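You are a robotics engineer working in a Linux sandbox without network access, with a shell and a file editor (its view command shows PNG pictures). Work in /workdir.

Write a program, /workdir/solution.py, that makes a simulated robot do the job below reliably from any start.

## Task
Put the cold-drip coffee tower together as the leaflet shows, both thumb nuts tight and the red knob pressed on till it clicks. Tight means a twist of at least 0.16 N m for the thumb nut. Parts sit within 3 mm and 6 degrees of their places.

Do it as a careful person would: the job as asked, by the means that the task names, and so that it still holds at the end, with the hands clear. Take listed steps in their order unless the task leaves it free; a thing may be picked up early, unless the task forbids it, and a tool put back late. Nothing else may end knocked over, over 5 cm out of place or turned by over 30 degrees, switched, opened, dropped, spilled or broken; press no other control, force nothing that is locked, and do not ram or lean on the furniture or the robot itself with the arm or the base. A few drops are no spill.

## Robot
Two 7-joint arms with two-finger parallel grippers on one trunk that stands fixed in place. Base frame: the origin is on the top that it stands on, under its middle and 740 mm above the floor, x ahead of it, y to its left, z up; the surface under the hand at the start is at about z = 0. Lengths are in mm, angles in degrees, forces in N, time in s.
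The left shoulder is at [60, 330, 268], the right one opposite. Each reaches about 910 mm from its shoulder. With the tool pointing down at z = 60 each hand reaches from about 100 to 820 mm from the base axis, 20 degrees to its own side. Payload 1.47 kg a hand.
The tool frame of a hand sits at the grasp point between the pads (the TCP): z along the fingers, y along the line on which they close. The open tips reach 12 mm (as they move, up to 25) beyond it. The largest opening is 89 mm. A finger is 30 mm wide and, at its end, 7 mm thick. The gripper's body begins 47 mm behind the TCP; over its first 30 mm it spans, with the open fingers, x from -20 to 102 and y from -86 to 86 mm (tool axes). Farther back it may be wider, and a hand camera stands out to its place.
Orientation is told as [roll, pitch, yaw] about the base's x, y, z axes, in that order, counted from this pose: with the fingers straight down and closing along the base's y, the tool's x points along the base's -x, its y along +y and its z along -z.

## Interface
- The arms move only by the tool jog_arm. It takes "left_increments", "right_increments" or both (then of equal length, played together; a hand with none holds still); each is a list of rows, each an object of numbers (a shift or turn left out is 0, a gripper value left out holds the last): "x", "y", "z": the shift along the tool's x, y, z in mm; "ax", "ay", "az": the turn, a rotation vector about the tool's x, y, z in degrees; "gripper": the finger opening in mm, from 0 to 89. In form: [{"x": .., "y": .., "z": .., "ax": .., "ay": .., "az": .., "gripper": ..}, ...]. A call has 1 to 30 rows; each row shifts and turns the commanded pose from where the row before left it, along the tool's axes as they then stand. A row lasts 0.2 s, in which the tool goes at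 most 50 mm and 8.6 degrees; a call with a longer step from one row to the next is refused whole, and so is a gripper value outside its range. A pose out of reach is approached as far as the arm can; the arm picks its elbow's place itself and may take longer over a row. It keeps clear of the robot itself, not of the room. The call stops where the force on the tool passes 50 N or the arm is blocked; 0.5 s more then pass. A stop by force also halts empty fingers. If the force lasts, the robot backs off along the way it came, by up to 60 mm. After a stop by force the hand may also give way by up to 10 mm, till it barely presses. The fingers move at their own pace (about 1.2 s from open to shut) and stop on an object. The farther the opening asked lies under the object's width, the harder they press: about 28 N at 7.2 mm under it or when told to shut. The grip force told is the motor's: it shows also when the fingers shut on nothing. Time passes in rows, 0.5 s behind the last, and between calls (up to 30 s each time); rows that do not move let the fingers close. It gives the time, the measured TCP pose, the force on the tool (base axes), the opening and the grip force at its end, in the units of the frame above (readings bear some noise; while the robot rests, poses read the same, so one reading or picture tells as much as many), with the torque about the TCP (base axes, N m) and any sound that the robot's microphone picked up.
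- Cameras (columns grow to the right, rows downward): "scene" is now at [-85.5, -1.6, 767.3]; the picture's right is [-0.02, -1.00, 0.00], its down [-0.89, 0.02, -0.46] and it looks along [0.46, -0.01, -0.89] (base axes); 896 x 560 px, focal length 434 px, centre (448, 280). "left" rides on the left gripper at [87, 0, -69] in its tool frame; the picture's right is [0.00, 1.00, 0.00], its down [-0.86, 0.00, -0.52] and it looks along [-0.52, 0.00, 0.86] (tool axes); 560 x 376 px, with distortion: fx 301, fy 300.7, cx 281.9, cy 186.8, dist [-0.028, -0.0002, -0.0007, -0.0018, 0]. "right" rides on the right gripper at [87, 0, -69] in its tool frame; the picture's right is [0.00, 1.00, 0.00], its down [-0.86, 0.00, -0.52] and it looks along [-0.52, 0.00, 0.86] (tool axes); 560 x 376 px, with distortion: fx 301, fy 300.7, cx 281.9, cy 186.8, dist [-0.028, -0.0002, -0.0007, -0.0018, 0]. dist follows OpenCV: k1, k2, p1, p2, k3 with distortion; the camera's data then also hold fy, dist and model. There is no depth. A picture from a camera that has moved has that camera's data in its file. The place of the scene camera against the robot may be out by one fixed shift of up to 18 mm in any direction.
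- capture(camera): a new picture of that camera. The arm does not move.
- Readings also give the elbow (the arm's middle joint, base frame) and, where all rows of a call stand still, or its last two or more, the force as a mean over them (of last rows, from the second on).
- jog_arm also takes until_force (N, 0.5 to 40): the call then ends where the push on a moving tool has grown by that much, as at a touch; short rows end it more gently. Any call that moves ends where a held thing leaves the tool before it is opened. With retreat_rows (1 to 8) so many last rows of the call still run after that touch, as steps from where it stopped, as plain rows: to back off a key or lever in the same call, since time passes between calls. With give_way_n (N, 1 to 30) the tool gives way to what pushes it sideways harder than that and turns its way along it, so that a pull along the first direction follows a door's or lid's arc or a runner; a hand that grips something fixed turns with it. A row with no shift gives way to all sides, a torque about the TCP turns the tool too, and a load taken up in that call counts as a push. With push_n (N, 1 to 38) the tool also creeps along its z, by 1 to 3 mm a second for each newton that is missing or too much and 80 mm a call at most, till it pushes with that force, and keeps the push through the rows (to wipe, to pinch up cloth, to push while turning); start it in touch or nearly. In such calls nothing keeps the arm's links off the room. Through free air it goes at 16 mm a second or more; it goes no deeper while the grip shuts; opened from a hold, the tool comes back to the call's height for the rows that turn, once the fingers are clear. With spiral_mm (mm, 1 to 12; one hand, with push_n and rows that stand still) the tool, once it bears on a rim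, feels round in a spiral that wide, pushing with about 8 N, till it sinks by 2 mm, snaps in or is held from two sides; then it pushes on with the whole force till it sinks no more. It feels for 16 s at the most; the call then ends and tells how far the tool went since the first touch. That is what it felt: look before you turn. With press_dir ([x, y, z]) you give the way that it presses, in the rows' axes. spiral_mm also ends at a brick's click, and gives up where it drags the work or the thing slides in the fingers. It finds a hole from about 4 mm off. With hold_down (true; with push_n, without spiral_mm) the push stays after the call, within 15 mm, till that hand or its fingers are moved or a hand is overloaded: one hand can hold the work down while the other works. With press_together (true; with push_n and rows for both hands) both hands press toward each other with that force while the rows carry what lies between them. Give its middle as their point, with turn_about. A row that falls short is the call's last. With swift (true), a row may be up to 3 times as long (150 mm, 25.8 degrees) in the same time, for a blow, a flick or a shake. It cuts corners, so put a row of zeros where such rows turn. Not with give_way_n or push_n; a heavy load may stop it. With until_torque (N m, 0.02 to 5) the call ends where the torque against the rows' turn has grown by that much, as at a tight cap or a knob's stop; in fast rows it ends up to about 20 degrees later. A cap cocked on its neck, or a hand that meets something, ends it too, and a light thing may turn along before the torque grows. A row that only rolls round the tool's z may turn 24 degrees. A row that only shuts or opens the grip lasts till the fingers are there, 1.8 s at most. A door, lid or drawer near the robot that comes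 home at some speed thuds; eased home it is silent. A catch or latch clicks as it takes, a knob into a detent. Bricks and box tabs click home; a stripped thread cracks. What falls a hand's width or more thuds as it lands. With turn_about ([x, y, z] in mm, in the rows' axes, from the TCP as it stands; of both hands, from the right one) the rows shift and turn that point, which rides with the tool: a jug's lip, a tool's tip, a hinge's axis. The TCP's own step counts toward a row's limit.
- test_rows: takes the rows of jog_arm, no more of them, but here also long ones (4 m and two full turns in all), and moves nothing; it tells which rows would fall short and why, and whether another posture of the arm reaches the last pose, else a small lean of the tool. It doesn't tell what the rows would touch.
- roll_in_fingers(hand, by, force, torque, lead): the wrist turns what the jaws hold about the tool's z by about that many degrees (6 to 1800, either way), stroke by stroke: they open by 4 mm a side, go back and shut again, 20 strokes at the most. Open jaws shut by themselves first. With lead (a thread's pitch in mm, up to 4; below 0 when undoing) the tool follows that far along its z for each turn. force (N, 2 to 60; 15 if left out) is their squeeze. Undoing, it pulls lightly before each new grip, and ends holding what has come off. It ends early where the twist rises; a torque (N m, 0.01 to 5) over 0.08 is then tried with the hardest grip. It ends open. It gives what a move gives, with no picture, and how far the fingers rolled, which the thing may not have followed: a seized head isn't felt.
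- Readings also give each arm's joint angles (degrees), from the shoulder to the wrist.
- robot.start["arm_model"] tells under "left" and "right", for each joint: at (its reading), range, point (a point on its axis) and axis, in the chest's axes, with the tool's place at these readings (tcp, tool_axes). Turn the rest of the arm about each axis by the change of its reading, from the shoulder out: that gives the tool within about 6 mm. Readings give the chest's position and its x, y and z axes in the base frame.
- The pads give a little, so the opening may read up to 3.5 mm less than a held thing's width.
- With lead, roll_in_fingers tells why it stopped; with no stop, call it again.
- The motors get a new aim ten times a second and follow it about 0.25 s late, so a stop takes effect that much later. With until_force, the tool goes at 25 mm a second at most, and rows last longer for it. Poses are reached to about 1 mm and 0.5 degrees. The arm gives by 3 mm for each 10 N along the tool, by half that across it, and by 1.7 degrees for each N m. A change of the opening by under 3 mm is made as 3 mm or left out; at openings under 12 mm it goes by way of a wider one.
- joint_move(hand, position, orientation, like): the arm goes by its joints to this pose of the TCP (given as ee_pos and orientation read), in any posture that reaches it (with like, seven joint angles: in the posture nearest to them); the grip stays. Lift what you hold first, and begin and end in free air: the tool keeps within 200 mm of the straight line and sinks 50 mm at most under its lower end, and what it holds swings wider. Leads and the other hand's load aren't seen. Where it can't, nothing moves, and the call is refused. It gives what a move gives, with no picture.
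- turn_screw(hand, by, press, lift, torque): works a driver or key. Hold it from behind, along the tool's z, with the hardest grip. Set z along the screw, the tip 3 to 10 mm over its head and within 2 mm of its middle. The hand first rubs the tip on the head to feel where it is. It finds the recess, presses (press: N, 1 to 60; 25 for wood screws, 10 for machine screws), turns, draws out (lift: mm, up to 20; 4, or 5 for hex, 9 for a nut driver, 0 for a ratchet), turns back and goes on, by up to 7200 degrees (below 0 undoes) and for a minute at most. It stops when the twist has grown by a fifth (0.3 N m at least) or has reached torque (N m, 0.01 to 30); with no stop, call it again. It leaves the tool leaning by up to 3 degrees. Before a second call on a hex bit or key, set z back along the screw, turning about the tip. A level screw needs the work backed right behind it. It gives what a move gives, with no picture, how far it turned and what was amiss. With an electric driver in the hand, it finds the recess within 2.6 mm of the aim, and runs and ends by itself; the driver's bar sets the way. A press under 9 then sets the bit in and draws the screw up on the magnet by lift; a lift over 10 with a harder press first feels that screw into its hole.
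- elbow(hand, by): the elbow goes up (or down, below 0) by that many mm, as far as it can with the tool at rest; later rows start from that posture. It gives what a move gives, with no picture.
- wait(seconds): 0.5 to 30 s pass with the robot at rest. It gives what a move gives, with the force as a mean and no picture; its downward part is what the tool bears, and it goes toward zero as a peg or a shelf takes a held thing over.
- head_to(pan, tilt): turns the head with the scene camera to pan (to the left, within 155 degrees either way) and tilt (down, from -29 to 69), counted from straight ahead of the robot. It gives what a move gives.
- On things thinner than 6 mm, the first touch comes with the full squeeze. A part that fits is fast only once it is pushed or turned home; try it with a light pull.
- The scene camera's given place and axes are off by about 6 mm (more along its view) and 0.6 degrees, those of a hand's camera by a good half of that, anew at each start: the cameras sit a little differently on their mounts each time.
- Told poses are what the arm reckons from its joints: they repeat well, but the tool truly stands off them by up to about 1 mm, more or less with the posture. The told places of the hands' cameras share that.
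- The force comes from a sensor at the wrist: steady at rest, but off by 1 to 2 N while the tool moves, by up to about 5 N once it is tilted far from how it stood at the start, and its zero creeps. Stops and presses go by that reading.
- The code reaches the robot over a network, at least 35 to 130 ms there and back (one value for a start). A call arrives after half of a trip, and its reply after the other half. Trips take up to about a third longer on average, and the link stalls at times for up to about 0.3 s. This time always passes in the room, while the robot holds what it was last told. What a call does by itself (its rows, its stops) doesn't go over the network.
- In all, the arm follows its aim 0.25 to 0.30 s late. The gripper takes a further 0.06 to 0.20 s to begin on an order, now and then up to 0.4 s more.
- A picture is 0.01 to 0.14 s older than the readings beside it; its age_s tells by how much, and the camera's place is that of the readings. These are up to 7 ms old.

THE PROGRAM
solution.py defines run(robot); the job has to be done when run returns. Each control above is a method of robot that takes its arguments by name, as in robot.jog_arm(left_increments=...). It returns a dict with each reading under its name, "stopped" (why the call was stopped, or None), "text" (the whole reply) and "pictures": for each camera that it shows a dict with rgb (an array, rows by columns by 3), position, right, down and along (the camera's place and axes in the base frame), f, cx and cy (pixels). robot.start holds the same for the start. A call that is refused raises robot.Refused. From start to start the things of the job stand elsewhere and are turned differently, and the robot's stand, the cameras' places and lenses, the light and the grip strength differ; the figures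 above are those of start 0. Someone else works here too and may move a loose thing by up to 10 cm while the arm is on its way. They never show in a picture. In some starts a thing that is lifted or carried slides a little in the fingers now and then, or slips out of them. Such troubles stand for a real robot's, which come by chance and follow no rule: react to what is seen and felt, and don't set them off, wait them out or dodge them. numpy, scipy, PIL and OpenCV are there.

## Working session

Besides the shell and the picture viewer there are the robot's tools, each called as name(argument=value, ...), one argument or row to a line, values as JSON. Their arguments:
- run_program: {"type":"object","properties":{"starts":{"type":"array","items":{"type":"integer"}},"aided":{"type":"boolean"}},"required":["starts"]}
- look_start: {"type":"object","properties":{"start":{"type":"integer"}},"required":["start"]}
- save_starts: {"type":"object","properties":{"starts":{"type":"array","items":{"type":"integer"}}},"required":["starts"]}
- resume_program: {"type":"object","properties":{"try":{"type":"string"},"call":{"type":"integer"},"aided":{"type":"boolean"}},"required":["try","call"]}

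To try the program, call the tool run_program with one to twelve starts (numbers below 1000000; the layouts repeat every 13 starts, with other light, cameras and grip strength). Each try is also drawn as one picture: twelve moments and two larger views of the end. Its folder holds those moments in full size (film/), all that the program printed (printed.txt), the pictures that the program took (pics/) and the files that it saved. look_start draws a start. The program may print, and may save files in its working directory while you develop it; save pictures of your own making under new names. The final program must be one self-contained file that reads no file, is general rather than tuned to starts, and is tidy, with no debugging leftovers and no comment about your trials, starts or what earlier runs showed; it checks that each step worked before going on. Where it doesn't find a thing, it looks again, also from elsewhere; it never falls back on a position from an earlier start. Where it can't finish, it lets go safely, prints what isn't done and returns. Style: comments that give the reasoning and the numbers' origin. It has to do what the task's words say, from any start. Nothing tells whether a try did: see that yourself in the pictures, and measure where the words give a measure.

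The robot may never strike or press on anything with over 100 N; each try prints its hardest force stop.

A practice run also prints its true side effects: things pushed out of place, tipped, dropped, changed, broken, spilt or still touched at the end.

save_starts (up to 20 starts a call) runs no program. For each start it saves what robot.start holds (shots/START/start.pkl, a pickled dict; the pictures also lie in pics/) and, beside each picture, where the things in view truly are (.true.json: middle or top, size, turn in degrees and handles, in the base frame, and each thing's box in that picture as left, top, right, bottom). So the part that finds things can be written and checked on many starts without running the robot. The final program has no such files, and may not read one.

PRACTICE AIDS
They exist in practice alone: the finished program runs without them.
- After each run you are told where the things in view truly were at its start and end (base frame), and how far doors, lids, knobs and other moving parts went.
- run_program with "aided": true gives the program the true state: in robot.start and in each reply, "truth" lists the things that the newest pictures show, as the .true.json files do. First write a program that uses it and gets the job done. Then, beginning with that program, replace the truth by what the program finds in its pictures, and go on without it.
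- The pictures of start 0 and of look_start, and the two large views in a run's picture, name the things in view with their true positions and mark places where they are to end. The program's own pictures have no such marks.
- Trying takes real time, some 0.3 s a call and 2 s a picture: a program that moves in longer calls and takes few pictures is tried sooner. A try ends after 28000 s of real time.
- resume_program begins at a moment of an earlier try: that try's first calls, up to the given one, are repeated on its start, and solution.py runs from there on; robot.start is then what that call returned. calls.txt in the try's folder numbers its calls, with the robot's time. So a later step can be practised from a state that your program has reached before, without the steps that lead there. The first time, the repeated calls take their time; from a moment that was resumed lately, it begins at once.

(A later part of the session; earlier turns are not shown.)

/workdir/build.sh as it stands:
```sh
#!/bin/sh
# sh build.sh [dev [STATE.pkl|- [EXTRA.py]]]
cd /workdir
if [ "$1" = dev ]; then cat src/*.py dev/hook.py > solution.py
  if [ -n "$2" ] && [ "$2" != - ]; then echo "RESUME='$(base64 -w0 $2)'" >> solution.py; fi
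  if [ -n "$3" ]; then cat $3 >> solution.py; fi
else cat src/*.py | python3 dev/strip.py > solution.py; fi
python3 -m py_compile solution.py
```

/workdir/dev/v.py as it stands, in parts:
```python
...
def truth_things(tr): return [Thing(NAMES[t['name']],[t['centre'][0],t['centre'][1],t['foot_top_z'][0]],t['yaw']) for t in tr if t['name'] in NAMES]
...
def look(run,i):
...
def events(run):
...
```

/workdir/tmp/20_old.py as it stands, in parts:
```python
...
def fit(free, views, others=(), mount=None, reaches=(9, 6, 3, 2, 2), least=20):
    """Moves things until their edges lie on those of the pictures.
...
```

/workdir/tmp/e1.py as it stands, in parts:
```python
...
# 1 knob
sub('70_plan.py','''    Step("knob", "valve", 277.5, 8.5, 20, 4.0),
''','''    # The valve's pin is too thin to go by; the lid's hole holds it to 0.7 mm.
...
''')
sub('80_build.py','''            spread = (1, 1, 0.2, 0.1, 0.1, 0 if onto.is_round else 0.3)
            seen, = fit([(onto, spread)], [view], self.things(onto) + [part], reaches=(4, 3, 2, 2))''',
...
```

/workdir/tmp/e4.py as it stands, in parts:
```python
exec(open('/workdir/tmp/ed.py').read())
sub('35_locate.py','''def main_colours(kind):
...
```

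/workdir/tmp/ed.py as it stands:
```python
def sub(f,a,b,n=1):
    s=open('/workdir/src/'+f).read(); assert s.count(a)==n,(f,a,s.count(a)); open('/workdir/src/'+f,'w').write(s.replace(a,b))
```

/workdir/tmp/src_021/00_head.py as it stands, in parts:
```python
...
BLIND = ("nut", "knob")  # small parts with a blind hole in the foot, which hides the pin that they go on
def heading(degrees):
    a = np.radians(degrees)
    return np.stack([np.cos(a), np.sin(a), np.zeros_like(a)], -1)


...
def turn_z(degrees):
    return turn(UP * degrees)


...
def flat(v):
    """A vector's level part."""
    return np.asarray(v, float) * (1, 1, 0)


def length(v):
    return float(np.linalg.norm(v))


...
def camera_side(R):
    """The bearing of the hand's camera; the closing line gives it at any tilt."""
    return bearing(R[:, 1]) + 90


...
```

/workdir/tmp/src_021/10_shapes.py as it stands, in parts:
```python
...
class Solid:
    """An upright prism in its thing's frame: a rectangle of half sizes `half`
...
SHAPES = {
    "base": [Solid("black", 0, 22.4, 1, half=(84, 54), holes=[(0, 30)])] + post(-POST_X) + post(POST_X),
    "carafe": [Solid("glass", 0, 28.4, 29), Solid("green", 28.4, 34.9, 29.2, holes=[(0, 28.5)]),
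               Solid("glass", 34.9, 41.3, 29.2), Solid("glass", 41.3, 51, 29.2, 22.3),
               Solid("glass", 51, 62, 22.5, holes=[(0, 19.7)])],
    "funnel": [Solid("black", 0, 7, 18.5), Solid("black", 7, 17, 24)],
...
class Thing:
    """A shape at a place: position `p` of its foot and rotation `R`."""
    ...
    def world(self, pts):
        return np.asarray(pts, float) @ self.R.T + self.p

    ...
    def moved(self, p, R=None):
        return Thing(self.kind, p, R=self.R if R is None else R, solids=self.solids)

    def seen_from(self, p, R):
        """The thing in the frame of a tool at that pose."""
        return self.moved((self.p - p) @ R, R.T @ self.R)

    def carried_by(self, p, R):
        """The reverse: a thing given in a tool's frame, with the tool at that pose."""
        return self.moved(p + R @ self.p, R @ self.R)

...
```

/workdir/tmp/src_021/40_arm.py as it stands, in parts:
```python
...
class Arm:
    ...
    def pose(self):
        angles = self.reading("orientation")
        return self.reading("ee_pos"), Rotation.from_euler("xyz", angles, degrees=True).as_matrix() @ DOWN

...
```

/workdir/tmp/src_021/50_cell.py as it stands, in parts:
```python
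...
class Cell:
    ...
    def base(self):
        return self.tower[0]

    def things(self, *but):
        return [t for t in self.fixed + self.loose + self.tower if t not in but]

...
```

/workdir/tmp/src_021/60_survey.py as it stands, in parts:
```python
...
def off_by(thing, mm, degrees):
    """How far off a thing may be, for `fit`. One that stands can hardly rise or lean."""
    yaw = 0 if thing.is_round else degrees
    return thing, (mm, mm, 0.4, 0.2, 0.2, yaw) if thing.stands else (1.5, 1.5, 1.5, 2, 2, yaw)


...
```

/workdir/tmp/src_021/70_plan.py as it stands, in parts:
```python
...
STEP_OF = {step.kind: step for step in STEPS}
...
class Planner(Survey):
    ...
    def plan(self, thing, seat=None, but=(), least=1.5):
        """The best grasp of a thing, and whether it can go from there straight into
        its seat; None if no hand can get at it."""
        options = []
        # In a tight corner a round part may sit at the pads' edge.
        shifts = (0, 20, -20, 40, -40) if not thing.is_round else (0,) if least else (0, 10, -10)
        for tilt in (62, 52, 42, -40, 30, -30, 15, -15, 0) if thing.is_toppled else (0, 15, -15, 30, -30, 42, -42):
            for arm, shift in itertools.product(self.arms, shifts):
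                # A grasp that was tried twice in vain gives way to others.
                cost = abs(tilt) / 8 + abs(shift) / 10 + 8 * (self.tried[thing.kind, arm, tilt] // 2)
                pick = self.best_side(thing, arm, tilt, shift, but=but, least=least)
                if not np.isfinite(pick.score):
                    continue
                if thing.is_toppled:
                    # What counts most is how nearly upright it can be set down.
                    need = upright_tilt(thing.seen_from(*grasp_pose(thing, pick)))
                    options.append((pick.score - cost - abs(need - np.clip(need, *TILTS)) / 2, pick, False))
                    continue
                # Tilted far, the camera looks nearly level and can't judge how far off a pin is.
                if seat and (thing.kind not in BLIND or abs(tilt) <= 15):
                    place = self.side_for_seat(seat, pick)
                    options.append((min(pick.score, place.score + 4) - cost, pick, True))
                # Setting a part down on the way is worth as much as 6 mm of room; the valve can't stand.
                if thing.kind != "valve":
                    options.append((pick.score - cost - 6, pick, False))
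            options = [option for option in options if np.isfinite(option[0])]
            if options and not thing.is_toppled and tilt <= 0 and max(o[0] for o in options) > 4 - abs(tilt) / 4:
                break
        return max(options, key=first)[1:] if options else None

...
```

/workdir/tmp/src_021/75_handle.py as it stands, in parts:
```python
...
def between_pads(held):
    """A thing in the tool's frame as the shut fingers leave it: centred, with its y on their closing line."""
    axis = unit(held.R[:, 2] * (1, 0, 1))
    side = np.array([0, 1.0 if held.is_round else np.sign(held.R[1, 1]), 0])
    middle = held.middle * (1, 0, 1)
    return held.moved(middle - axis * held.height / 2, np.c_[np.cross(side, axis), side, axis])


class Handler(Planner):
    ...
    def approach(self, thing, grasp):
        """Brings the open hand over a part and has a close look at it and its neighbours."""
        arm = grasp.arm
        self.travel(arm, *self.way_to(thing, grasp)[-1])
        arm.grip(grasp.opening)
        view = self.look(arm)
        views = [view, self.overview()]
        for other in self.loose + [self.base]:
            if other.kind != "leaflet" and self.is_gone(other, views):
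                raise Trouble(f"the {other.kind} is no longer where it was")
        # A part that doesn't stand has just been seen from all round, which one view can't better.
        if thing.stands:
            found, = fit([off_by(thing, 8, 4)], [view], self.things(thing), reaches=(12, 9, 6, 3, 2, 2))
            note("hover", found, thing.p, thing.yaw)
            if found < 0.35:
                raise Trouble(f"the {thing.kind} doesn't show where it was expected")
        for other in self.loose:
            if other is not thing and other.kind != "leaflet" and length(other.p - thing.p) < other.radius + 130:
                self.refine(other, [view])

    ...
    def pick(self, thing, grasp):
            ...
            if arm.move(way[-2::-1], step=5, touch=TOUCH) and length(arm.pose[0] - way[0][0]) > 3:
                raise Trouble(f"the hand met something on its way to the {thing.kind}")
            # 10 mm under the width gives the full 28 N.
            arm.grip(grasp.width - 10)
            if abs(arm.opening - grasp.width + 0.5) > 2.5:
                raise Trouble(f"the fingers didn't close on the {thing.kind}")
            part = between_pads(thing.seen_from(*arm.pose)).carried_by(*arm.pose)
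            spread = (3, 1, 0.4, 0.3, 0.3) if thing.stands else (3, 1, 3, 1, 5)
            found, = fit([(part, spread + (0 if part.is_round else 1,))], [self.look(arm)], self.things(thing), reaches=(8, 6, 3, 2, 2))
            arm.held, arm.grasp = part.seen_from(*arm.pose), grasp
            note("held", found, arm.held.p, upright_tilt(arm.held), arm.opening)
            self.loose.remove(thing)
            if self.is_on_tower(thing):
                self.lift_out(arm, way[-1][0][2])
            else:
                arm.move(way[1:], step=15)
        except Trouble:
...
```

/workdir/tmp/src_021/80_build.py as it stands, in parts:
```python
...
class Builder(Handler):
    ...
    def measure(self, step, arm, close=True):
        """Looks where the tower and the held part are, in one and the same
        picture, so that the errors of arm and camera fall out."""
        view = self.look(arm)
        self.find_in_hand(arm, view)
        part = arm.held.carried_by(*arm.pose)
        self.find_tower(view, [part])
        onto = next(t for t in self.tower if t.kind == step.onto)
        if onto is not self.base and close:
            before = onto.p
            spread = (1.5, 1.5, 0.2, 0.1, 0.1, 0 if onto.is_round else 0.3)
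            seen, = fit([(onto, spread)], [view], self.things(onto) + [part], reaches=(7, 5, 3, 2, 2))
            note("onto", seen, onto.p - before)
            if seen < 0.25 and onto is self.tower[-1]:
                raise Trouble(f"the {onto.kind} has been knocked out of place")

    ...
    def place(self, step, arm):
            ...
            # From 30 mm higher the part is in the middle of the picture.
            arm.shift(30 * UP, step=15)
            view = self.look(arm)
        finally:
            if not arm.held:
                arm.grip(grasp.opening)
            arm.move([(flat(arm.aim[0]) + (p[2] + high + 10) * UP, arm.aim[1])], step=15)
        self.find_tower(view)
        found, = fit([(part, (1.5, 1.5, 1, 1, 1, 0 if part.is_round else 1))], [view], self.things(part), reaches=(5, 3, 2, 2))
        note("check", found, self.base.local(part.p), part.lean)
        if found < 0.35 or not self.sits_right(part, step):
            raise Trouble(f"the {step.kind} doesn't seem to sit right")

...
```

View /workdir/tmp/a.png

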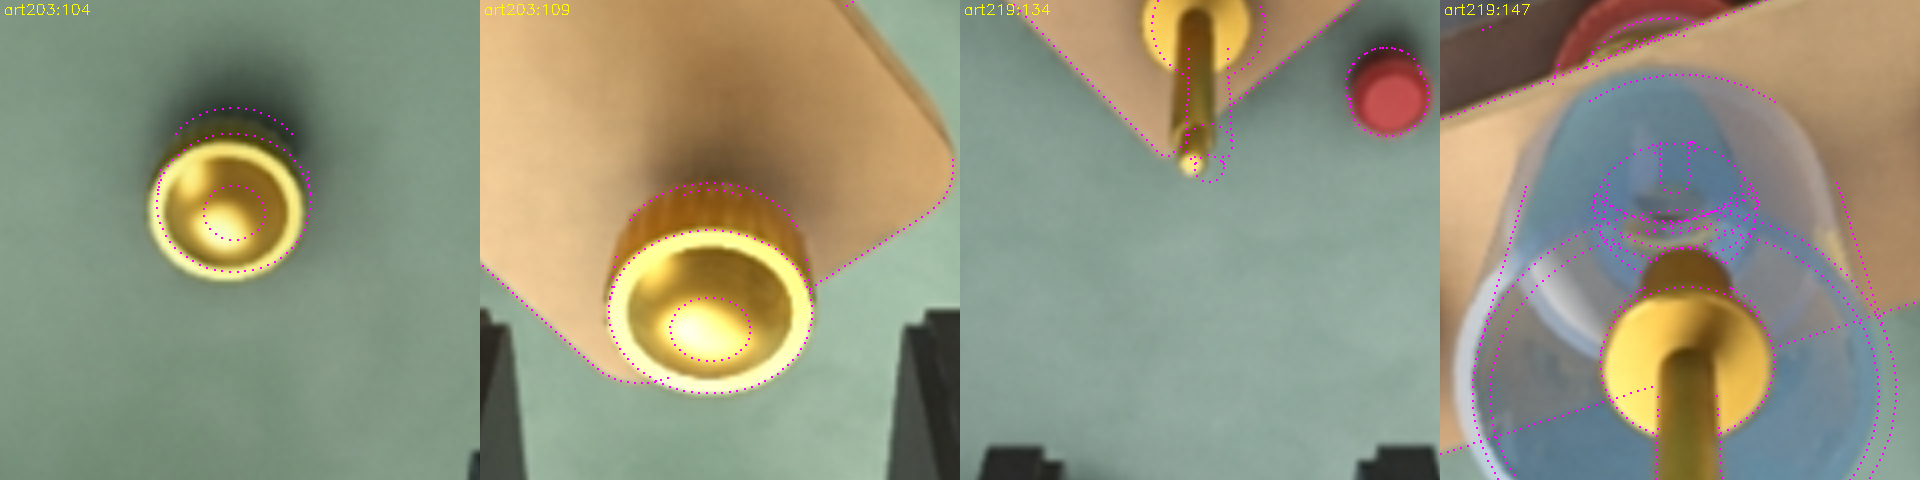

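```bash
cd /workdir; cat > tmp/a.py <<'EOF'
exec(open('/workdir/dev/v.py').read())
if sys.argv[1]=='old': exec(open('/workdir/tmp/20_old.py').read())
def fit_near(thing,spread,views,others):
    offs=np.minimum(spread[:2],3.5)*np.array([(0,0),(1,0),(-1,0),(0,1),(0,-1)])
    tries=[(thing.moved(thing.world((x,y,0))),(4,3,2,2)) for x,y in offs]+[(thing.moved(thing.p),(12,9,6,3,2,2))]
    return max(((fit([(t,spread)],views,others,reaches=r)[0],t) for t,r in tries),key=first)
B=lambda *a,**k:Solid('brass',*a,**k)
M={'now':SHAPES['nut'],'cone':[B(0,5,7.7),B(5,15.1,11.6),B(15.1,17.8,8.5,.1)],
   'ring9.4':[B(0,5,7.7),B(5,15.1,11.6,holes=[(0,9.4)]),B(15.1,17.8,8.5,.1)],'ring9.1':[B(0,5,7.7),B(5,15.1,11.6,holes=[(0,9.1)]),B(15.1,17.8,8.5,.1)]}
C=[]
for run in sorted(glob.glob('/workdir/runs/0*')):
    run=run.split('/')[-1]
    if run<'019' or not os.path.exists(f'/workdir/runs/{run}/log.txt'): continue
    for i,what,kind,l in events(run):
        if kind!='nut' or what not in('hover','held','check'): continue
        o=look(run,i-(what=='hover'))
        if what=='check': th=o.tower[-1]
        else: th=min([t for t in o.loose if t.kind=='nut'],key=lambda t:length(flat(t.p-o.pose[0])))
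        tr=[t for t in o.d['truth'] or [] if t['name']=='thumb nut' and length(t['centre']-th.middle)<12 and t['tilt']<3]
        if not tr: continue
        others=[t for t in o.loose+o.tower if t is not th]
        if what=='held': th=between_pads(th.seen_from(*o.pose)).carried_by(*o.pose)
        C.append((what,o,th,others,np.array(tr[0]['centre'])))
SP={'hover':(8,8,.4,.2,.2,0),'held':(3,1,.4,.3,.3,0),'check':(1.5,1.5,1,1,1,0)}
for name,sol in M.items():
    out=''
    for w in SP:
        r=[]
        for what,o,th,others,c in C:
            if what!=w: continue
            f,t=fit_near(Thing('nut',th.p,R=th.R,solids=sol),SP[w],[o.view],others); cam=heading(camera_side(o.pose[1])); r.append((f,(t.middle-c)@cam,length(flat(t.middle-c))))
        r=np.array(r); out+=' | %s f %.2f min %.2f along %.2f+-%.2f max %.1f'%(w,r[:,0].mean(),r[:,0].min(),r[:,1].mean(),r[:,1].std(),r[:,2].max())
    print(sys.argv[1],name,out,flush=True)
EOF
python3 tmp/a.py old > tmp/o1 & python3 tmp/a.py new > tmp/o2; wait; cat tmp/o1 tmp/o2
```

```text
old now  | hover f 0.66 min 0.52 along -0.27+-0.91 max 2.2 | held f 0.74 min 0.56 along -1.01+-0.73 max 2.1 | check f 0.78 min 0.65 along -1.03+-0.39 max 1.7
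old cone  | hover f 0.66 min 0.52 along -0.27+-0.91 max 2.2 | held f 0.73 min 0.56 along -1.01+-0.74 max 2.2 | check f 0.78 min 0.65 along -1.03+-0.39 max 1.7
old ring9.4  | hover f 0.64 min 0.35 along -0.33+-0.75 max 2.2 | held f 0.76 min 0.61 along -0.97+-0.75 max 2.7 | check f 0.76 min 0.48 along -0.94+-0.39 max 1.6
old ring9.1  | hover f 0.65 min 0.36 along -0.35+-0.80 max 2.3 | held f 0.69 min 0.53 along -0.89+-0.75 max 2.5 | check f 0.73 min 0.50 along -0.91+-0.49 max 2.4
new now  | hover f 0.59 min 0.38 along -0.45+-0.81 max 3.2 | held f 0.65 min 0.26 along -1.02+-0.74 max 2.6 | check f 0.70 min 0.50 along -0.94+-0.44 max 1.6
new cone  | hover f 0.65 min 0.45 along -0.44+-0.57 max 1.5 | held f 0.73 min 0.58 along -1.01+-0.72 max 2.2 | check f 0.75 min 0.55 along -0.95+-0.38 max 1.6
new ring9.4  | hover f 0.66 min 0.39 along -0.40+-0.55 max 1.4 | held f 0.76 min 0.62 along -0.99+-0.75 max 2.7 | check f 0.77 min 0.45 along -0.90+-0.40 max 1.6
new ring9.1  | hover f 0.65 min 0.39 along -0.32+-0.67 max 1.7 | held f 0.69 min 0.54 along -0.90+-0.72 max 2.5 | check f 0.74 min 0.46 along -0.85+-0.47 max 2.4
```

```bash
cd /workdir; cp tmp/20_old.py src/20_view.py; cat > tmp/a.py <<'EOF'
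exec(open('/workdir/dev/v.py').read())
for run in sorted(glob.glob('/workdir/runs/021*')):
    run=run.split('/')[-1]; out=''
    for i,what,kind,l in events(run):
        if what=='place': out+=' | '+kind[:4]
        if what=='down': out+=' %.1f'%float(l.split()[4])
        if what=='eased': out+=' e%.1f'%float(l.split()[3])
        if what=='press': out+=' P'+l.split()[3]
    print(run[-3:],out)
    print('   ',' '.join(' '.join(l.split()[2:5:1]+l.split()[-1:]) if w=='pull' else 'pulled '+l.split()[-1] if w=='pulled' else 'nut '+' '.join(l.split()[3:5])+';' for i,w,k,l in events(run) if w in('pull','pulled','nut')))
EOF
python3 tmp/a.py; tail -qn1 runs/021*/log.txt
```

```text
203  | cara 4.0 e-0.1 | funn -0.5 0.1 | waln 0.7 | cyli 27.3 e-0.7 | filt -0.5 | dish 0.1 | beec 0.8 | nut 0.7 | nut 3.5 e-0.7 | tank 0.5 | valv -0.2 | lid 0.1 | knob -0.5 P18 P28
    pull -0.02 True -0.13 pulled 0.06 nut 0.74 0.29; pull 0.03 True -0.13 pulled 0.06 nut 0.21 0.27;
204  | cara -0.2 | funn -0.7 | waln 0.8 | cyli 26.2 e-0.5 -0.2 | filt 0.1 | dish -0.3 | beec 0.8 | nut 0.6 | nut 3.9 e-0.2 | tank 0.2 | valv -0.0 | lid -0.3 | knob -0.3 P18 P28 P38
    pull 0.05 True -0.22 pulled 0.24 nut 0.79 0.23; pull 0.05 True -0.20 pulled 0.26 nut 0.64 0.12;
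207  | cara 4.5 e0.2 -0.3 | funn -0.3 | waln 0.9 | cyli 27.1 e-0.7 | filt -0.0 | dish -0.1 | beec 0.8 | nut 0.8 | nut 0.7 | tank 17.8 e0.2 | valv -0.2 | lid -0.1 -0.2 | knob 0.1 P18 P28
    pull 0.05 True 0.00 pulled 0.07 nut 0.63 0.21; pull 0.07 True -0.09 pulled 0.16 nut 0.70 0.24;
209  | cara 4.1 e-0.6 | funn -0.5 | waln 1.0 | cyli 27.1 e-0.6 -0.1 | filt -0.1 | dish -0.4 | beec 0.4 | nut 3.4 e0.2 -0.1 | nut 0.5 | tank -0.0 | valv -0.3 | lid -0.0 0.2 | knob -0.1 P18 P28 P38
    pull -0.02 True -0.13 pulled 0.27 nut 0.63 0.14; pull 0.04 True -0.18 pulled -0.03 nut 0.67 0.13;
218  | cara 4.1 e-0.2 | funn -0.6 0.7 | waln 0.7 | cyli 26.4 e-0.6 0.1 | filt -0.3 | dish 0.1 0.5 | beec 0.9 | nut 3.4 e0.0 | nut -0.0 | nut 3.8 e-0.7 | tank 0.2 | valv -0.1 | lid -0.1 | knob -0.4 P18 P28
    pull -0.01 True -0.16 pulled 0.32 nut 0.50 0.24; pull 0.02 True -0.03 pulled 0.28 nut 0.73 0.39;
219  | cara 5.0 e1.0 | funn -0.4 | waln | waln 76.4 0.8 | cyli 27.6 e-0.0 | filt 0.1 | dish 23.6 e6.3 6.2 | dish 24.2 e23.9 7.3 | dish 1.0 | beec 0.7 | nut 3.2 e0.3 | nut 0.5 | tank 0.5 | valv -0.2 | lid | lid 0.3 | knob -0.3 P18
    pull 0.01 True -0.11 pulled 0.22 nut 0.59 0.17; pull -0.05 True -0.03 pulled 0.24 nut 0.31 0.19;
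1523 #155 END cpu 250.65
1247 #121 END cpu 215.46
1240 #113 END cpu 210.46
1210 #117 END cpu 197.51
1536 #156 END cpu 245.22
1584 #168 END cpu 333.31
```

```bash
cd /workdir; for r in runs/021*; do echo $r $(stat -c %y $r/look_000.png | cut -c12-19) $(stat -c %y $r/log.txt | cut -c12-19) $(stat -c %y $r/film.png | cut -c12-19); done; du -sh runs; df -h /workdir | tail -1
cat > tmp/e5.py <<'EOF'
exec(open('/workdir/tmp/ed.py').read())
s=open('/workdir/src/20_view.py').read()
s+='''

def fit_near(thing, spread, views, others):
    """`fit` for a thing that may be off by more than the gap between its edges. A long reach can
    slide onto the wrong one, so short ones are tried too, from its known place and all round it."""
    starts = np.minimum(spread[:2], 3.5) * np.array([(0, 0), (1, 0), (-1, 0), (0, 1), (0, -1)])
    tries = [(thing.moved(thing.world((x, y, 0))), (4, 3, 2, 2)) for x, y in starts]
    tries.append((thing.moved(thing.p), (12, 9, 6, 3, 2, 2)))
    found, best = max(((fit([(t, spread)], views, others, reaches=reaches)[0], t) for t, reaches in tries), key=first)
    thing.p, thing.R = best.p, best.R
    return found
'''
open('/workdir/src/20_view.py','w').write(s)
f='75_handle.py'
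sub(f,"found, = fit([off_by(thing, 8, 4)], [view], self.things(thing), reaches=(12, 9, 6, 3, 2, 2))","found = fit_near(*off_by(thing, 8, 4), [view], self.things(thing))")
sub(f,"found, = fit([(part, spread + (0 if part.is_round else 1,))], [self.look(arm)], self.things(thing), reaches=(8, 6, 3, 2, 2))","found = fit_near(part, spread + (0 if part.is_round else 1,), [self.look(arm)], self.things(thing))")
f='80_build.py'
sub(f,"found, = fit([(part, (1.5, 1.5, 1, 1, 1, 0 if part.is_round else 1))], [view], self.things(part), reaches=(5, 3, 2, 2))","found = fit_near(part, (1.5, 1.5, 1, 1, 1, 0 if part.is_round else 1), [view], self.things(part))")
sub('70_plan.py','''                # Tilted far, the camera looks nearly level and can't judge how far off a pin is.
                if seat and (thing.kind not in BLIND or abs(tilt) <= 15):''','''                # Tilted far, the camera looks nearly level and can't judge how far off the seat is.
                if seat and (abs(tilt) <= 15 or thing.kind == "valve"):''')
EOF
python3 tmp/e5.py
cat > tmp/a.py <<'EOF'
exec(open('/workdir/dev/v.py').read())
from collections import defaultdict
D=defaultdict(list)
for run in sorted(glob.glob('/workdir/runs/02*')):
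    run=run.split('/')[-1]
    for i,what,kind,l in events(run):
        if what!='onto': continue
        o=look(run,i); base=o.tower[0]; b=base.moved(base.p); fit([(b,(3,3,.3,.1,.1,1))],[o.view],o.tower[1:]+o.loose+[o.held],reaches=(6,4,3,2,2))
        riders=[p.seen_from(base.p,base.R) for p in o.tower]
        for p,r in zip(o.tower,riders): m=r.carried_by(flat(b.p),turn_z(b.yaw)); p.p,p.R=m.p,m.R
        onto=next(t for t in o.tower if t.kind==STEP_OF[kind].onto); oth=[t for t in o.tower if t is not onto]+[o.held]
        sp=(1.5,1.5,.2,.1,.1,0 if onto.is_round else .3); tr=[t for t in truth_things(o.d['truth']) if t.kind==onto.kind]
        if not tr: continue
        r=[]
        for v in range(3):
            t=onto.moved(onto.p)
            if v: t.p[:2]=b.p[:2]
            f=fit_near(t,sp,[o.view],oth) if v==2 else fit([(t,sp)],[o.view],oth,reaches=(7,5,3,2,2))[0]
            r.append((f,length(flat(t.p-tr[0].p))))
        r.append((0,length(flat(b.p-tr[0].p)))); D[kind].append(r)
        if max(x[1] for x in r[:3])>2.5: print(run[-3:],i,kind,np.array(r).ravel())
for k,v in D.items():
    v=np.array(v); print(k,len(v),' | '.join('%s f %.2f e %.2f max %.1f'%(n,v[:,j,0].mean(),v[:,j,1].mean(),v[:,j,1].max()) for j,n in enumerate(['now','axis','axis+near','no fit'])))
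EOF
python3 tmp/a.py
```

```text
runs/021_start203 07:02:55 07:40:58 00:00:00
runs/021_start204 07:03:07 07:37:13 00:00:00
runs/021_start207 07:03:08 07:36:29 00:00:00
runs/021_start209 07:02:53 07:35:34 00:00:00
runs/021_start218 07:02:53 07:41:32 00:00:00
runs/021_start219 07:02:53 07:43:54 00:00:00
3.2G	runs
/dev/vda        252G  4.7G   77G   6% /Traceback (most recent call last):
  File "/workdir/tmp/a.py", line 8, in <module>
    o=look(run,i); base=o.tower[0]; b=base.moved(base.p); fit([(b,(3,3,.3,.1,.1,1))],[o.view],o.tower[1:]+o.loose+[o.held],reaches=(6,4,3,2,2))
                                                          ~~~^^^^^^^^^^^^^^^^^^^^^^^^^^^^^^^^^^^^^^^^^^^^^^^^^^^^^^^^^^^^^^^^^^^^^^^^^^^^^^^^^^
  File "/workdir/src/20_view.py", line 235, in fit
    pts, normal, owner, worth = model_edges(thing, view, rest)
                                ~~~~~~~~~~~^^^^^^^^^^^^^^^^^^^
  File "/workdir/src/20_view.py", line 183, in model_edges
    keep[keep] = ~view.hidden(thing.world(pts[keep] + 0.3 * away[keep]), others + [thing])
                  ~~~~~~~~~~~^^^^^^^^^^^^^^^^^^^^^^^^^^^^^^^^^^^^^^^^^^^^^^^^^^^^^^^^^^^^^
  File "/workdir/src/20_view.py", line 121, in hidden
    blocked |= (thing.distance(way, clear=True) < -0.15).any(1)
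                ^^^^^^^^^^^^^^
AttributeError: 'NoneType' object has no attribute 'distance'
```

```bash
cd /workdir; sed -i 's/o=look(run,i); base=o.tower\[0\]/o=look(run,i); o=o if o.held else look(run,i-1); base=o.tower[0]/' tmp/a.py; python3 tmp/a.py; grep -h " tower 0\.[0-3]" runs/02*/log.txt | head -20
```

```text
201 112 lid [0.64 2.69 0.68 3.32 0.69 3.33 0.   1.83]
219 66 dish [0.49 4.25 0.48 1.11 0.51 2.44 0.   1.  ]
219 85 dish [0.38 6.52 0.92 1.37 0.92 1.49 0.   1.01]
219 167 knob [0.66 2.57 0.67 2.62 0.68 2.62 0.   3.2 ]
funnel 10 now f 0.64 e 0.97 max 1.5 | axis f 0.64 e 0.96 max 1.5 | axis+near f 0.65 e 0.96 max 1.5 | no fit f 0.00 e 0.59 max 1.1
cylinder 10 now f 0.70 e 0.56 max 1.0 | axis f 0.71 e 0.56 max 1.0 | axis+near f 0.72 e 0.55 max 1.0 | no fit f 0.00 e 0.98 max 1.5
filter 10 now f 0.70 e 0.78 max 1.5 | axis f 0.71 e 0.76 max 1.4 | axis+near f 0.71 e 0.76 max 1.4 | no fit f 0.00 e 1.19 max 2.1
dish 12 now f 0.81 e 1.75 max 6.5 | axis f 0.86 e 1.01 max 1.7 | axis+near f 0.88 e 1.20 max 2.4 | no fit f 0.00 e 1.41 max 2.4
tank 9 now f 0.61 e 0.58 max 1.0 | axis f 0.61 e 0.58 max 1.0 | axis+near f 0.62 e 0.58 max 1.0 | no fit f 0.00 e 1.14 max 2.2
valve 9 now f 0.69 e 1.30 max 2.2 | axis f 0.69 e 1.31 max 2.2 | axis+near f 0.70 e 1.29 max 2.2 | no fit f 0.00 e 1.57 max 2.5
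lid 9 now f 0.76 e 1.59 max 2.7 | axis f 0.77 e 1.78 max 3.3 | axis+near f 0.80 e 1.67 max 3.3 | no fit f 0.00 e 1.51 max 2.2
knob 9 now f 0.89 e 1.33 max 2.6 | axis f 0.89 e 1.34 max 2.6 | axis+near f 0.90 e 1.33 max 2.6 | no fit f 0.00 e 2.10 max 3.2
1284 #109 tower 0.10 [324.91 -57.56   0.  ] 91.39
1291 #111 tower 0.25 [324.76 -57.35  -0.  ] 91.38
754 #74 tower 0.00 [323.23  47.78   0.  ] 89.46
1043 #101 tower 0.35 [290.72   0.92  -0.  ] 104.48
894 #102 tower 0.00 [320.92  92.86   0.  ] 94.12
```

```bash
cd /workdir; cat > tmp/e5.py <<'EOF'
exec(open('/workdir/tmp/ed.py').read())
sub('80_build.py','''            before = onto.p
''','''            # The fit starts on the tower's axis each time, so that one which went astray isn't built on.
            onto.p[:2] = self.base.p[:2]
            before = onto.p
''')
EOF
python3 tmp/e5.py; sh build.sh dev; cp -r src tmp/src_022
cat > dev/sum.py <<'EOF'
"""one line of insertions per run, and the troubles"""
exec(open('/workdir/dev/v.py').read())
for run in sorted(glob.glob('/workdir/runs/%s*'%sys.argv[1])):
    run=run.split('/')[-1]; out=''; low=''
    for i,what,kind,l in events(run):
        w=l.split()
        if what=='place': out+=' | '+kind[:4]
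        if what=='rest': out+=' | R'
        if what=='down': out+=' %.0f'%float(w[4])
        if what=='eased': out+=' e%.0f'%float(w[3])
        if what=='press': out+=' P'+w[3]
        if what=='TROUBLE': out+=' !'+w[0]
        if what in('hover','held','check') and float(w[3])<.5: low+=' %s:%s#%d %s'%(what,kind,i,w[3])
    print(run[-3:],out,'\n     low:',low)
EOF
```

```text
(no output)
```

run_program(
  starts=[221,223,224,225,226,227,228,235],
  aided=true,
)

```text
start 221: the program ran to its end; ended at 1275 s after 683 calls; force stops 0; side effects: none; picture: runs/022_start221/film.png
truly, at the start (base frame, mm): tower base middle [350.0, 20.0, 109.0], turned -1.0 degrees; glass carafe middle [299.0, 352.0, 31.0], turned 104.0 degrees; drip funnel middle [331.0, -119.0, 9.0], turned -163.0 degrees; walnut shelf middle [419.0, 277.0, 5.0], turned -105.0 degrees; grounds cylinder middle [365.0, 130.0, 29.0], turned -6.0 degrees; stemmed filter middle [88.0, 128.0, 36.0], turned -76.0 degrees; spreader dish middle [197.0, -19.0, 8.0], turned -46.0 degrees; beech shelf middle [294.0, -271.0, 5.0], turned -128.0 degrees; water tank middle [200.0, -283.0, 39.0], turned -125.0 degrees; drip valve middle [416.0, -207.0, 60.0], turned -115.0 degrees; tank lid middle [171.0, -132.0, 8.0], turned 64.0 degrees; thumb nut middle [152.0, 199.0, 9.0], turned 23.0 degrees; thumb nut middle [527.0, -265.0, 9.0], turned -122.0 degrees; valve knob middle [275.0, 144.0, 8.0], turned -122.0 degrees; leaflet middle [655.0, 76.0, 133.0], turned -100.0 degrees; draining holder middle [433.0, -171.0, 16.0], turned -115.0 degrees
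truly, at the end (base frame, mm): tower base middle [350.0, 19.0, 109.0], turned -1.0 degrees; glass carafe middle [350.0, 19.0, 47.0], turned 125.0 degrees; drip funnel middle [351.0, 19.0, 80.0], turned -173.0 degrees; walnut shelf middle [349.0, 19.0, 123.0], turned 179.0 degrees; grounds cylinder middle [350.0, 18.0, 127.0], turned -16.0 degrees; stemmed filter middle [350.0, 18.0, 138.0], turned -44.0 degrees; spreader dish middle [350.0, 18.0, 158.0], turned -46.0 degrees; beech shelf middle [350.0, 19.0, 201.0], turned 179.0 degrees; water tank middle [350.0, 19.0, 225.0], turned -95.0 degrees; drip valve middle [351.0, 19.0, 232.0], turned -85.0 degrees; tank lid middle [351.0, 18.0, 265.0], turned -26.0 degrees; thumb nut middle [292.0, 20.0, 215.0], turned 5.0 degrees; thumb nut middle [408.0, 18.0, 215.0], turned -102.0 degrees; valve knob middle [351.0, 19.0, 284.0], turned -131.0 degrees
At the walnut: the fingers didn't close on the walnut.
The tower is built, both nuts are tight and the knob has clicked.

start 223: the program ran to its end; ended at 1224 s after 683 calls; force stops 0; side effects: none; picture: runs/022_start223/film.png
truly, at the start (base frame, mm): tower base middle [290.0, -49.0, 109.0], turned -78.0 degrees; glass carafe middle [382.0, 110.0, 31.0], turned 47.0 degrees; drip funnel middle [350.0, 250.0, 9.0], turned -114.0 degrees; walnut shelf middle [517.0, 233.0, 5.0], turned 141.0 degrees; grounds cylinder middle [155.0, 163.0, 29.0], turned 25.0 degrees; stemmed filter middle [235.0, 158.0, 36.0], turned -159.0 degrees; spreader dish middle [77.0, -85.0, 8.0], turned 74.0 degrees; beech shelf middle [288.0, -239.0, 5.0], turned -101.0 degrees; water tank middle [239.0, -224.0, 39.0], turned 38.0 degrees; drip valve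 middle [382.0, -288.0, 60.0], turned -89.0 degrees; tank lid middle [126.0, -209.0, 8.0], turned 131.0 degrees; thumb nut middle [436.0, -104.0, 9.0], turned -25.0 degrees; thumb nut middle [235.0, -370.0, 9.0], turned -43.0 degrees; valve knob middle [428.0, -153.0, 8.0], turned -4.0 degrees; draining holder middle [381.0, -248.0, 16.0], turned -89.0 degrees; leaflet middle [619.0, -145.0, 133.0], turned -85.0 degrees
truly, at the end (base frame, mm): tower base middle [290.0, -49.0, 109.0], turned -78.0 degrees; glass carafe middle [290.0, -49.0, 47.0], turned 66.0 degrees; drip funnel middle [290.0, -49.0, 80.0], turned -104.0 degrees; walnut shelf middle [291.0, -49.0, 123.0], turned 102.0 degrees; grounds cylinder middle [291.0, -49.0, 127.0], turned 23.0 degrees; stemmed filter middle [292.0, -49.0, 138.0], turned 178.0 degrees; spreader dish middle [292.0, -49.0, 158.0], turned 43.0 degrees; beech shelf middle [291.0, -50.0, 201.0], turned -78.0 degrees; water tank middle [292.0, -49.0, 225.0], turned 29.0 degrees; drip valve middle [292.0, -49.0, 232.0], turned -50.0 degrees; tank lid middle [292.0, -49.0, 265.0], turned 131.0 degrees; thumb nut middle [302.0, -106.0, 215.0], turned -36.0 degrees; thumb nut middle [278.0, 7.0, 215.0], turned -8.0 degrees; valve knob middle [292.0, -49.0, 284.0], turned 16.0 degrees
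The tower is built, both nuts are tight and the knob has clicked.

start 224: the program ran to its end; ended at 1461 s after 796 calls; force stops 0; side effects: none; picture: runs/022_start224/film.png
truly, at the start (base frame, mm): tower base middle [500.0, 71.0, 109.0], turned 55.0 degrees; glass carafe middle [317.0, 186.0, 31.0], turned -153.0 degrees; drip funnel middle [625.0, -135.0, 9.0], turned 82.0 degrees; walnut shelf middle [265.0, -24.0, 5.0], turned -3.0 degrees; grounds cylinder middle [151.0, 60.0, 29.0], turned -113.0 degrees; stemmed filter middle [278.0, -247.0, 36.0], turned 18.0 degrees; spreader dish middle [257.0, 96.0, 8.0], turned 149.0 degrees; beech shelf middle [492.0, -144.0, 5.0], turned -161.0 degrees; water tank middle [777.0, 20.0, 39.0], turned 75.0 degrees; drip valve middle [714.0, 137.0, 60.0], turned -5.0 degrees; tank lid middle [715.0, -79.0, 8.0], turned 116.0 degrees; thumb nut middle [631.0, 6.0, 9.0], turned -94.0 degrees; thumb nut middle [294.0, -113.0, 9.0], turned -120.0 degrees; valve knob middle [618.0, -78.0, 8.0], turned 83.0 degrees; leaflet middle [431.0, 357.0, 133.0], turned -3.0 degrees; draining holder middle [675.0, 140.0, 16.0], turned -5.0 degrees
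truly, at the end (base frame, mm): tower base middle [500.0, 71.0, 109.0], turned 55.0 degrees; glass carafe middle [500.0, 70.0, 47.0], turned 146.0 degrees; drip funnel middle [500.0, 71.0, 80.0], turned 122.0 degrees; walnut shelf middle [500.0, 71.0, 123.0], turned 55.0 degrees; grounds cylinder middle [501.0, 71.0, 127.0], turned -152.0 degrees; stemmed filter middle [502.0, 72.0, 138.0], turned 96.0 degrees; spreader dish middle [502.0, 72.0, 158.0], turned 119.0 degrees; beech shelf middle [522.0, -39.0, 17.0], turned -142.0 degrees; water tank middle [777.0, 20.0, 39.0], turned 75.0 degrees; drip valve middle [714.0, 137.0, 60.0], turned -5.0 degrees; tank lid middle [715.0, -79.0, 8.0], turned 116.0 degrees; thumb nut middle [631.0, 6.0, 9.0], turned -94.0 degrees; thumb nut middle [294.0, -113.0, 9.0], turned -120.0 degrees; valve knob middle [618.0, -78.0, 8.0], turned 83.0 degrees
At the filter: the filter slipped out of the fingers.
At the filter: the filter is nowhere to be seen.
At the beech: the beech slipped out of the fingers.
At the beech: no hand can get at the beech.
At the beech: no hand can get at the beech.
At the beech: the fingers didn't close on the beech.
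At the beech: no hand can get at the beech.
At the beech: no hand can get at the beech.
Not done: beech, nut, nut, tank, valve, lid, knob.

start 225: the program ran to its end; ended at 1532 s after 694 calls; force stops 2, the hardest at 78 N; side effects: none; picture: runs/022_start225/film.png
truly, at the start (base frame, mm): tower base middle [220.0, 86.0, 109.0], turned -6.0 degrees; glass carafe middle [299.0, 416.0, 31.0], turned -19.0 degrees; drip funnel middle [385.0, 87.0, 9.0], turned -88.0 degrees; walnut shelf middle [247.0, 260.0, 5.0], turned -86.0 degrees; grounds cylinder middle [248.0, -28.0, 29.0], turned -25.0 degrees; stemmed filter middle [406.0, 279.0, 36.0], turned -65.0 degrees; spreader dish middle [39.0, -117.0, 8.0], turned 175.0 degrees; beech shelf middle [194.0, -142.0, 5.0], turned -173.0 degrees; water tank middle [227.0, -116.0, 49.0], turned 71.0 degrees; drip valve middle [334.0, -170.0, 60.0], turned -90.0 degrees; tank lid middle [248.0, -238.0, 8.0], turned -175.0 degrees; thumb nut middle [402.0, -71.0, 9.0], turned 7.0 degrees; thumb nut middle [165.0, 252.0, 9.0], turned -124.0 degrees; valve knob middle [161.0, -23.0, 8.0], turned -106.0 degrees; draining holder middle [333.0, -130.0, 16.0], turned -90.0 degrees; leaflet middle [602.0, -50.0, 133.0], turned -82.0 degrees
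truly, at the end (base frame, mm): tower base middle [203.0, 89.0, 109.0], turned -3.0 degrees; glass carafe middle [204.0, 88.0, 47.0], turned -134.0 degrees; drip funnel middle [385.0, 87.0, 9.0], turned -88.0 degrees; walnut shelf middle [247.0, 260.0, 5.0], turned -86.0 degrees; grounds cylinder middle [248.0, -28.0, 29.0], turned -25.0 degrees; stemmed filter middle [406.0, 279.0, 36.0], turned -65.0 degrees; spreader dish middle [39.0, -117.0, 8.0], turned 175.0 degrees; beech shelf middle [194.0, -142.0, 5.0], turned -173.0 degrees; water tank middle [227.0, -116.0, 49.0], turned 71.0 degrees; drip valve middle [334.0, -170.0, 60.0], turned -90.0 degrees; tank lid middle [248.0, -238.0, 8.0], turned -175.0 degrees; thumb nut middle [402.0, -71.0, 9.0], turned 7.0 degrees; thumb nut middle [165.0, 252.0, 9.0], turned -124.0 degrees; valve knob middle [161.0, -23.0, 8.0], turned -106.0 degrees
At the carafe: the fingers didn't close on the carafe.
At the carafe: the carafe doesn't seem to sit right.
At the carafe: the carafe doesn't go into its seat.
At the carafe: the carafe doesn't seem to sit right.
At the carafe: the hand met something on its way to the carafe.
At the carafe: the hand met something on its way to the carafe.
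Not done: carafe, funnel, walnut, cylinder, filter, dish, beech, nut, nut, tank, valve, lid, knob.

start 226: the program ran to its end; ended at 1644 s after 896 calls; force stops 0; side effects: none; picture: runs/022_start226/film.png
truly, at the start (base frame, mm): tower base middle [340.0, 189.0, 109.0], turned -88.0 degrees; drip funnel middle [225.0, 271.0, 9.0], turned 179.0 degrees; walnut shelf middle [464.0, 215.0, 5.0], turned 104.0 degrees; grounds cylinder middle [489.0, 489.0, 29.0], turned -30.0 degrees; stemmed filter middle [370.0, 462.0, 36.0], turned -168.0 degrees; spreader dish middle [288.0, 372.0, 8.0], turned -132.0 degrees; beech shelf middle [287.0, -55.0, 5.0], turned -78.0 degrees; water tank middle [364.0, 364.0, 39.0], turned -112.0 degrees; drip valve middle [388.0, -30.0, 60.0], turned -92.0 degrees; tank lid middle [134.0, -65.0, 8.0], turned -25.0 degrees; thumb nut middle [459.0, 97.0, 9.0], turned 6.0 degrees; thumb nut middle [147.0, 233.0, 9.0], turned -125.0 degrees; valve knob middle [57.0, 129.0, 8.0], turned -98.0 degrees; draining holder middle [389.0, 10.0, 16.0], turned -92.0 degrees; leaflet middle [659.0, 146.0, 133.0], turned -82.0 degrees
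truly, at the end (base frame, mm): tower base middle [339.0, 190.0, 109.0], turned -89.0 degrees; glass carafe middle [340.0, 189.0, 47.0], turned -152.0 degrees; drip funnel middle [340.0, 189.0, 80.0], turned 48.0 degrees; walnut shelf middle [340.0, 190.0, 123.0], turned 91.0 degrees; grounds cylinder middle [340.0, 189.0, 127.0], turned -91.0 degrees; stemmed filter middle [341.0, 189.0, 138.0], turned 137.0 degrees; spreader dish middle [341.0, 189.0, 158.0], turned 177.0 degrees; beech shelf middle [340.0, 189.0, 201.0], turned -89.0 degrees; water tank middle [340.0, 189.0, 225.0], turned -153.0 degrees; drip valve middle [340.0, 190.0, 232.0], turned -72.0 degrees; tank lid middle [339.0, 190.0, 265.0], turned 25.0 degrees; thumb nut middle [340.0, 132.0, 215.0], turned -3.0 degrees; thumb nut middle [338.0, 248.0, 215.0], turned -147.0 degrees; valve knob middle [340.0, 190.0, 284.0], turned -59.0 degrees
At the filter: the filter slipped out of the fingers.
At the filter: the filter is nowhere to be seen.
The tower is built, both nuts are tight and the knob has clicked.

start 227: the program ran to its end; ended at 1296 s after 723 calls; force stops 1, the hardest at 62 N; side effects: none; picture: runs/022_start227/film.png
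truly, at the start (base frame, mm): tower base middle [324.0, -57.0, 109.0], turned -90.0 degrees; glass carafe middle [148.0, 113.0, 31.0], turned 1.0 degrees; drip funnel middle [179.0, -4.0, 9.0], turned 138.0 degrees; walnut shelf middle [463.0, 201.0, 5.0], turned -104.0 degrees; grounds cylinder middle [427.0, 65.0, 29.0], turned -97.0 degrees; stemmed filter middle [295.0, 274.0, 36.0], turned -32.0 degrees; spreader dish middle [478.0, -41.0, 8.0], turned 97.0 degrees; beech shelf middle [302.0, -237.0, 5.0], turned -88.0 degrees; water tank middle [461.0, -186.0, 39.0], turned 159.0 degrees; drip valve middle [380.0, -271.0, 60.0], turned -89.0 degrees; tank lid middle [190.0, -352.0, 8.0], turned -164.0 degrees; thumb nut middle [347.0, -361.0, 9.0], turned -74.0 degrees; thumb nut middle [180.0, -227.0, 9.0], turned 125.0 degrees; valve knob middle [57.0, -76.0, 8.0], turned -73.0 degrees; draining holder middle [380.0, -231.0, 16.0], turned -89.0 degrees; leaflet middle [645.0, -101.0, 133.0], turned -83.0 degrees
truly, at the end (base frame, mm): tower base middle [324.0, -57.0, 109.0], turned -90.0 degrees; glass carafe middle [324.0, -57.0, 47.0], turned 1.0 degrees; drip funnel middle [324.0, -57.0, 80.0], turned 127.0 degrees; walnut shelf middle [325.0, -58.0, 123.0], turned -90.0 degrees; grounds cylinder middle [325.0, -59.0, 127.0], turned -127.0 degrees; spreader dish middle [325.0, -59.0, 158.0], turned 97.0 degrees; beech shelf middle [325.0, -58.0, 201.0], turned -90.0 degrees; water tank middle [325.0, -57.0, 225.0], turned -171.0 degrees; drip valve middle [325.0, -58.0, 232.0], turned -49.0 degrees; tank lid middle [325.0, -58.0, 265.0], turned -94.0 degrees; thumb nut middle [324.0, 1.0, 215.0], turned -29.0 degrees; thumb nut middle [324.0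, -115.0, 215.0], turned 98.0 degrees; valve knob middle [325.0, -58.0, 284.0], turned 27.0 degrees
At the carafe: the right hand was stopped on its way.
At the cylinder: the fingers didn't close on the cylinder.
The tower is built, both nuts are tight and the knob has clicked.

start 228: the program ran to its end; ended at 1158 s after 657 calls; force stops 0; side effects: none; picture: runs/022_start228/film.png
truly, at the start (base frame, mm): tower base middle [325.0, 50.0, 109.0], turned -90.0 degrees; glass carafe middle [412.0, 215.0, 31.0], turned -36.0 degrees; drip funnel middle [376.0, 380.0, 9.0], turned 98.0 degrees; walnut shelf middle [295.0, 249.0, 5.0], turned -90.0 degrees; grounds cylinder middle [216.0, 259.0, 29.0], turned 172.0 degrees; stemmed filter middle [453.0, 351.0, 36.0], turned 80.0 degrees; spreader dish middle [67.0, 80.0, 8.0], turned 32.0 degrees; beech shelf middle [210.0, -237.0, 5.0], turned -34.0 degrees; water tank middle [174.0, 100.0, 39.0], turned 136.0 degrees; drip valve middle [368.0, -178.0, 60.0], turned -95.0 degrees; tank lid middle [458.0, 20.0, 8.0], turned -92.0 degrees; thumb nut middle [197.0, 10.0, 9.0], turned 165.0 degrees; thumb nut middle [244.0, -75.0, 9.0], turned 31.0 degrees; draining holder middle [372.0, -138.0, 16.0], turned -95.0 degrees; leaflet middle [637.0, 37.0, 133.0], turned -97.0 degrees
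truly, at the end (base frame, mm): tower base middle [325.0, 50.0, 109.0], turned -90.0 degrees; glass carafe middle [324.0, 49.0, 47.0], turned -40.0 degrees; drip funnel middle [325.0, 49.0, 80.0], turned 28.0 degrees; walnut shelf middle [325.0, 49.0, 123.0], turned -90.0 degrees; grounds cylinder middle [325.0, 48.0, 127.0], turned 110.0 degrees; stemmed filter middle [325.0, 48.0, 138.0], turned 29.0 degrees; spreader dish middle [325.0, 48.0, 158.0], turned -59.0 degrees; beech shelf middle [325.0, 51.0, 201.0], turned 90.0 degrees; water tank middle [325.0, 51.0, 225.0], turned 106.0 degrees; drip valve middle [325.0, 51.0, 232.0], turned -65.0 degrees; tank lid middle [325.0, 51.0, 265.0], turned -72.0 degrees; thumb nut middle [325.0, 108.0, 215.0], turned 140.0 degrees; thumb nut middle [324.0, -8.0, 215.0], turned 36.0 degrees; valve knob middle [325.0, 51.0, 284.0], turned -94.0 degrees
At the walnut: the walnut slipped out of the fingers.
The tower is built, both nuts are tight and the knob has clicked.

start 235: the program ran to its end; ended at 1304 s after 737 calls; force stops 0; side effects: none; picture: runs/022_start235/film.png
truly, at the start (base frame, mm): tower base middle [331.0, -3.0, 109.0], turned -89.0 degrees; glass carafe middle [375.0, 135.0, 31.0], turned -95.0 degrees; drip funnel middle [470.0, 74.0, 9.0], turned 78.0 degrees; walnut shelf middle [300.0, 274.0, 5.0], turned 107.0 degrees; grounds cylinder middle [462.0, 240.0, 29.0], turned -66.0 degrees; spreader dish middle [213.0, 51.0, 8.0], turned 176.0 degrees; beech shelf middle [312.0, -369.0, 5.0], turned -144.0 degrees; water tank middle [473.0, -104.0, 39.0], turned -95.0 degrees; drip valve middle [386.0, -242.0, 60.0], turned -88.0 degrees; tank lid middle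 [165.0, -120.0, 8.0], turned 94.0 degrees; thumb nut middle [90.0, 225.0, 9.0], turned 78.0 degrees; thumb nut middle [218.0, 126.0, 9.0], turned 28.0 degrees; valve knob middle [58.0, -201.0, 8.0], turned 75.0 degrees; draining holder middle [385.0, -202.0, 16.0], turned -88.0 degrees; leaflet middle [659.0, 17.0, 133.0], turned -79.0 degrees
truly, at the end (base frame, mm): tower base middle [332.0, -3.0, 109.0], turned -89.0 degrees; glass carafe middle [332.0, -2.0, 47.0], turned -95.0 degrees; drip funnel middle [332.0, -1.0, 80.0], turned 98.0 degrees; walnut shelf middle [331.0, -3.0, 123.0], turned 91.0 degrees; grounds cylinder middle [332.0, -4.0, 127.0], turned -105.0 degrees; spreader dish middle [332.0, -4.0, 158.0], turned -94.0 degrees; beech shelf middle [332.0, -3.0, 201.0], turned -89.0 degrees; water tank middle [333.0, -2.0, 225.0], turned -75.0 degrees; drip valve middle [333.0, -2.0, 232.0], turned -49.0 degrees; tank lid middle [333.0, -2.0, 265.0], turned 84.0 degrees; thumb nut middle [331.0, 55.0, 215.0], turned 51.0 degrees; thumb nut middle [332.0, -61.0, 215.0], turned -14.0 degrees; valve knob middle [333.0, -2.0, 284.0], turned 56.0 degrees
At the dish: the fingers didn't close on the dish.
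The tower is built, both nuts are tight and the knob has clicked.
```

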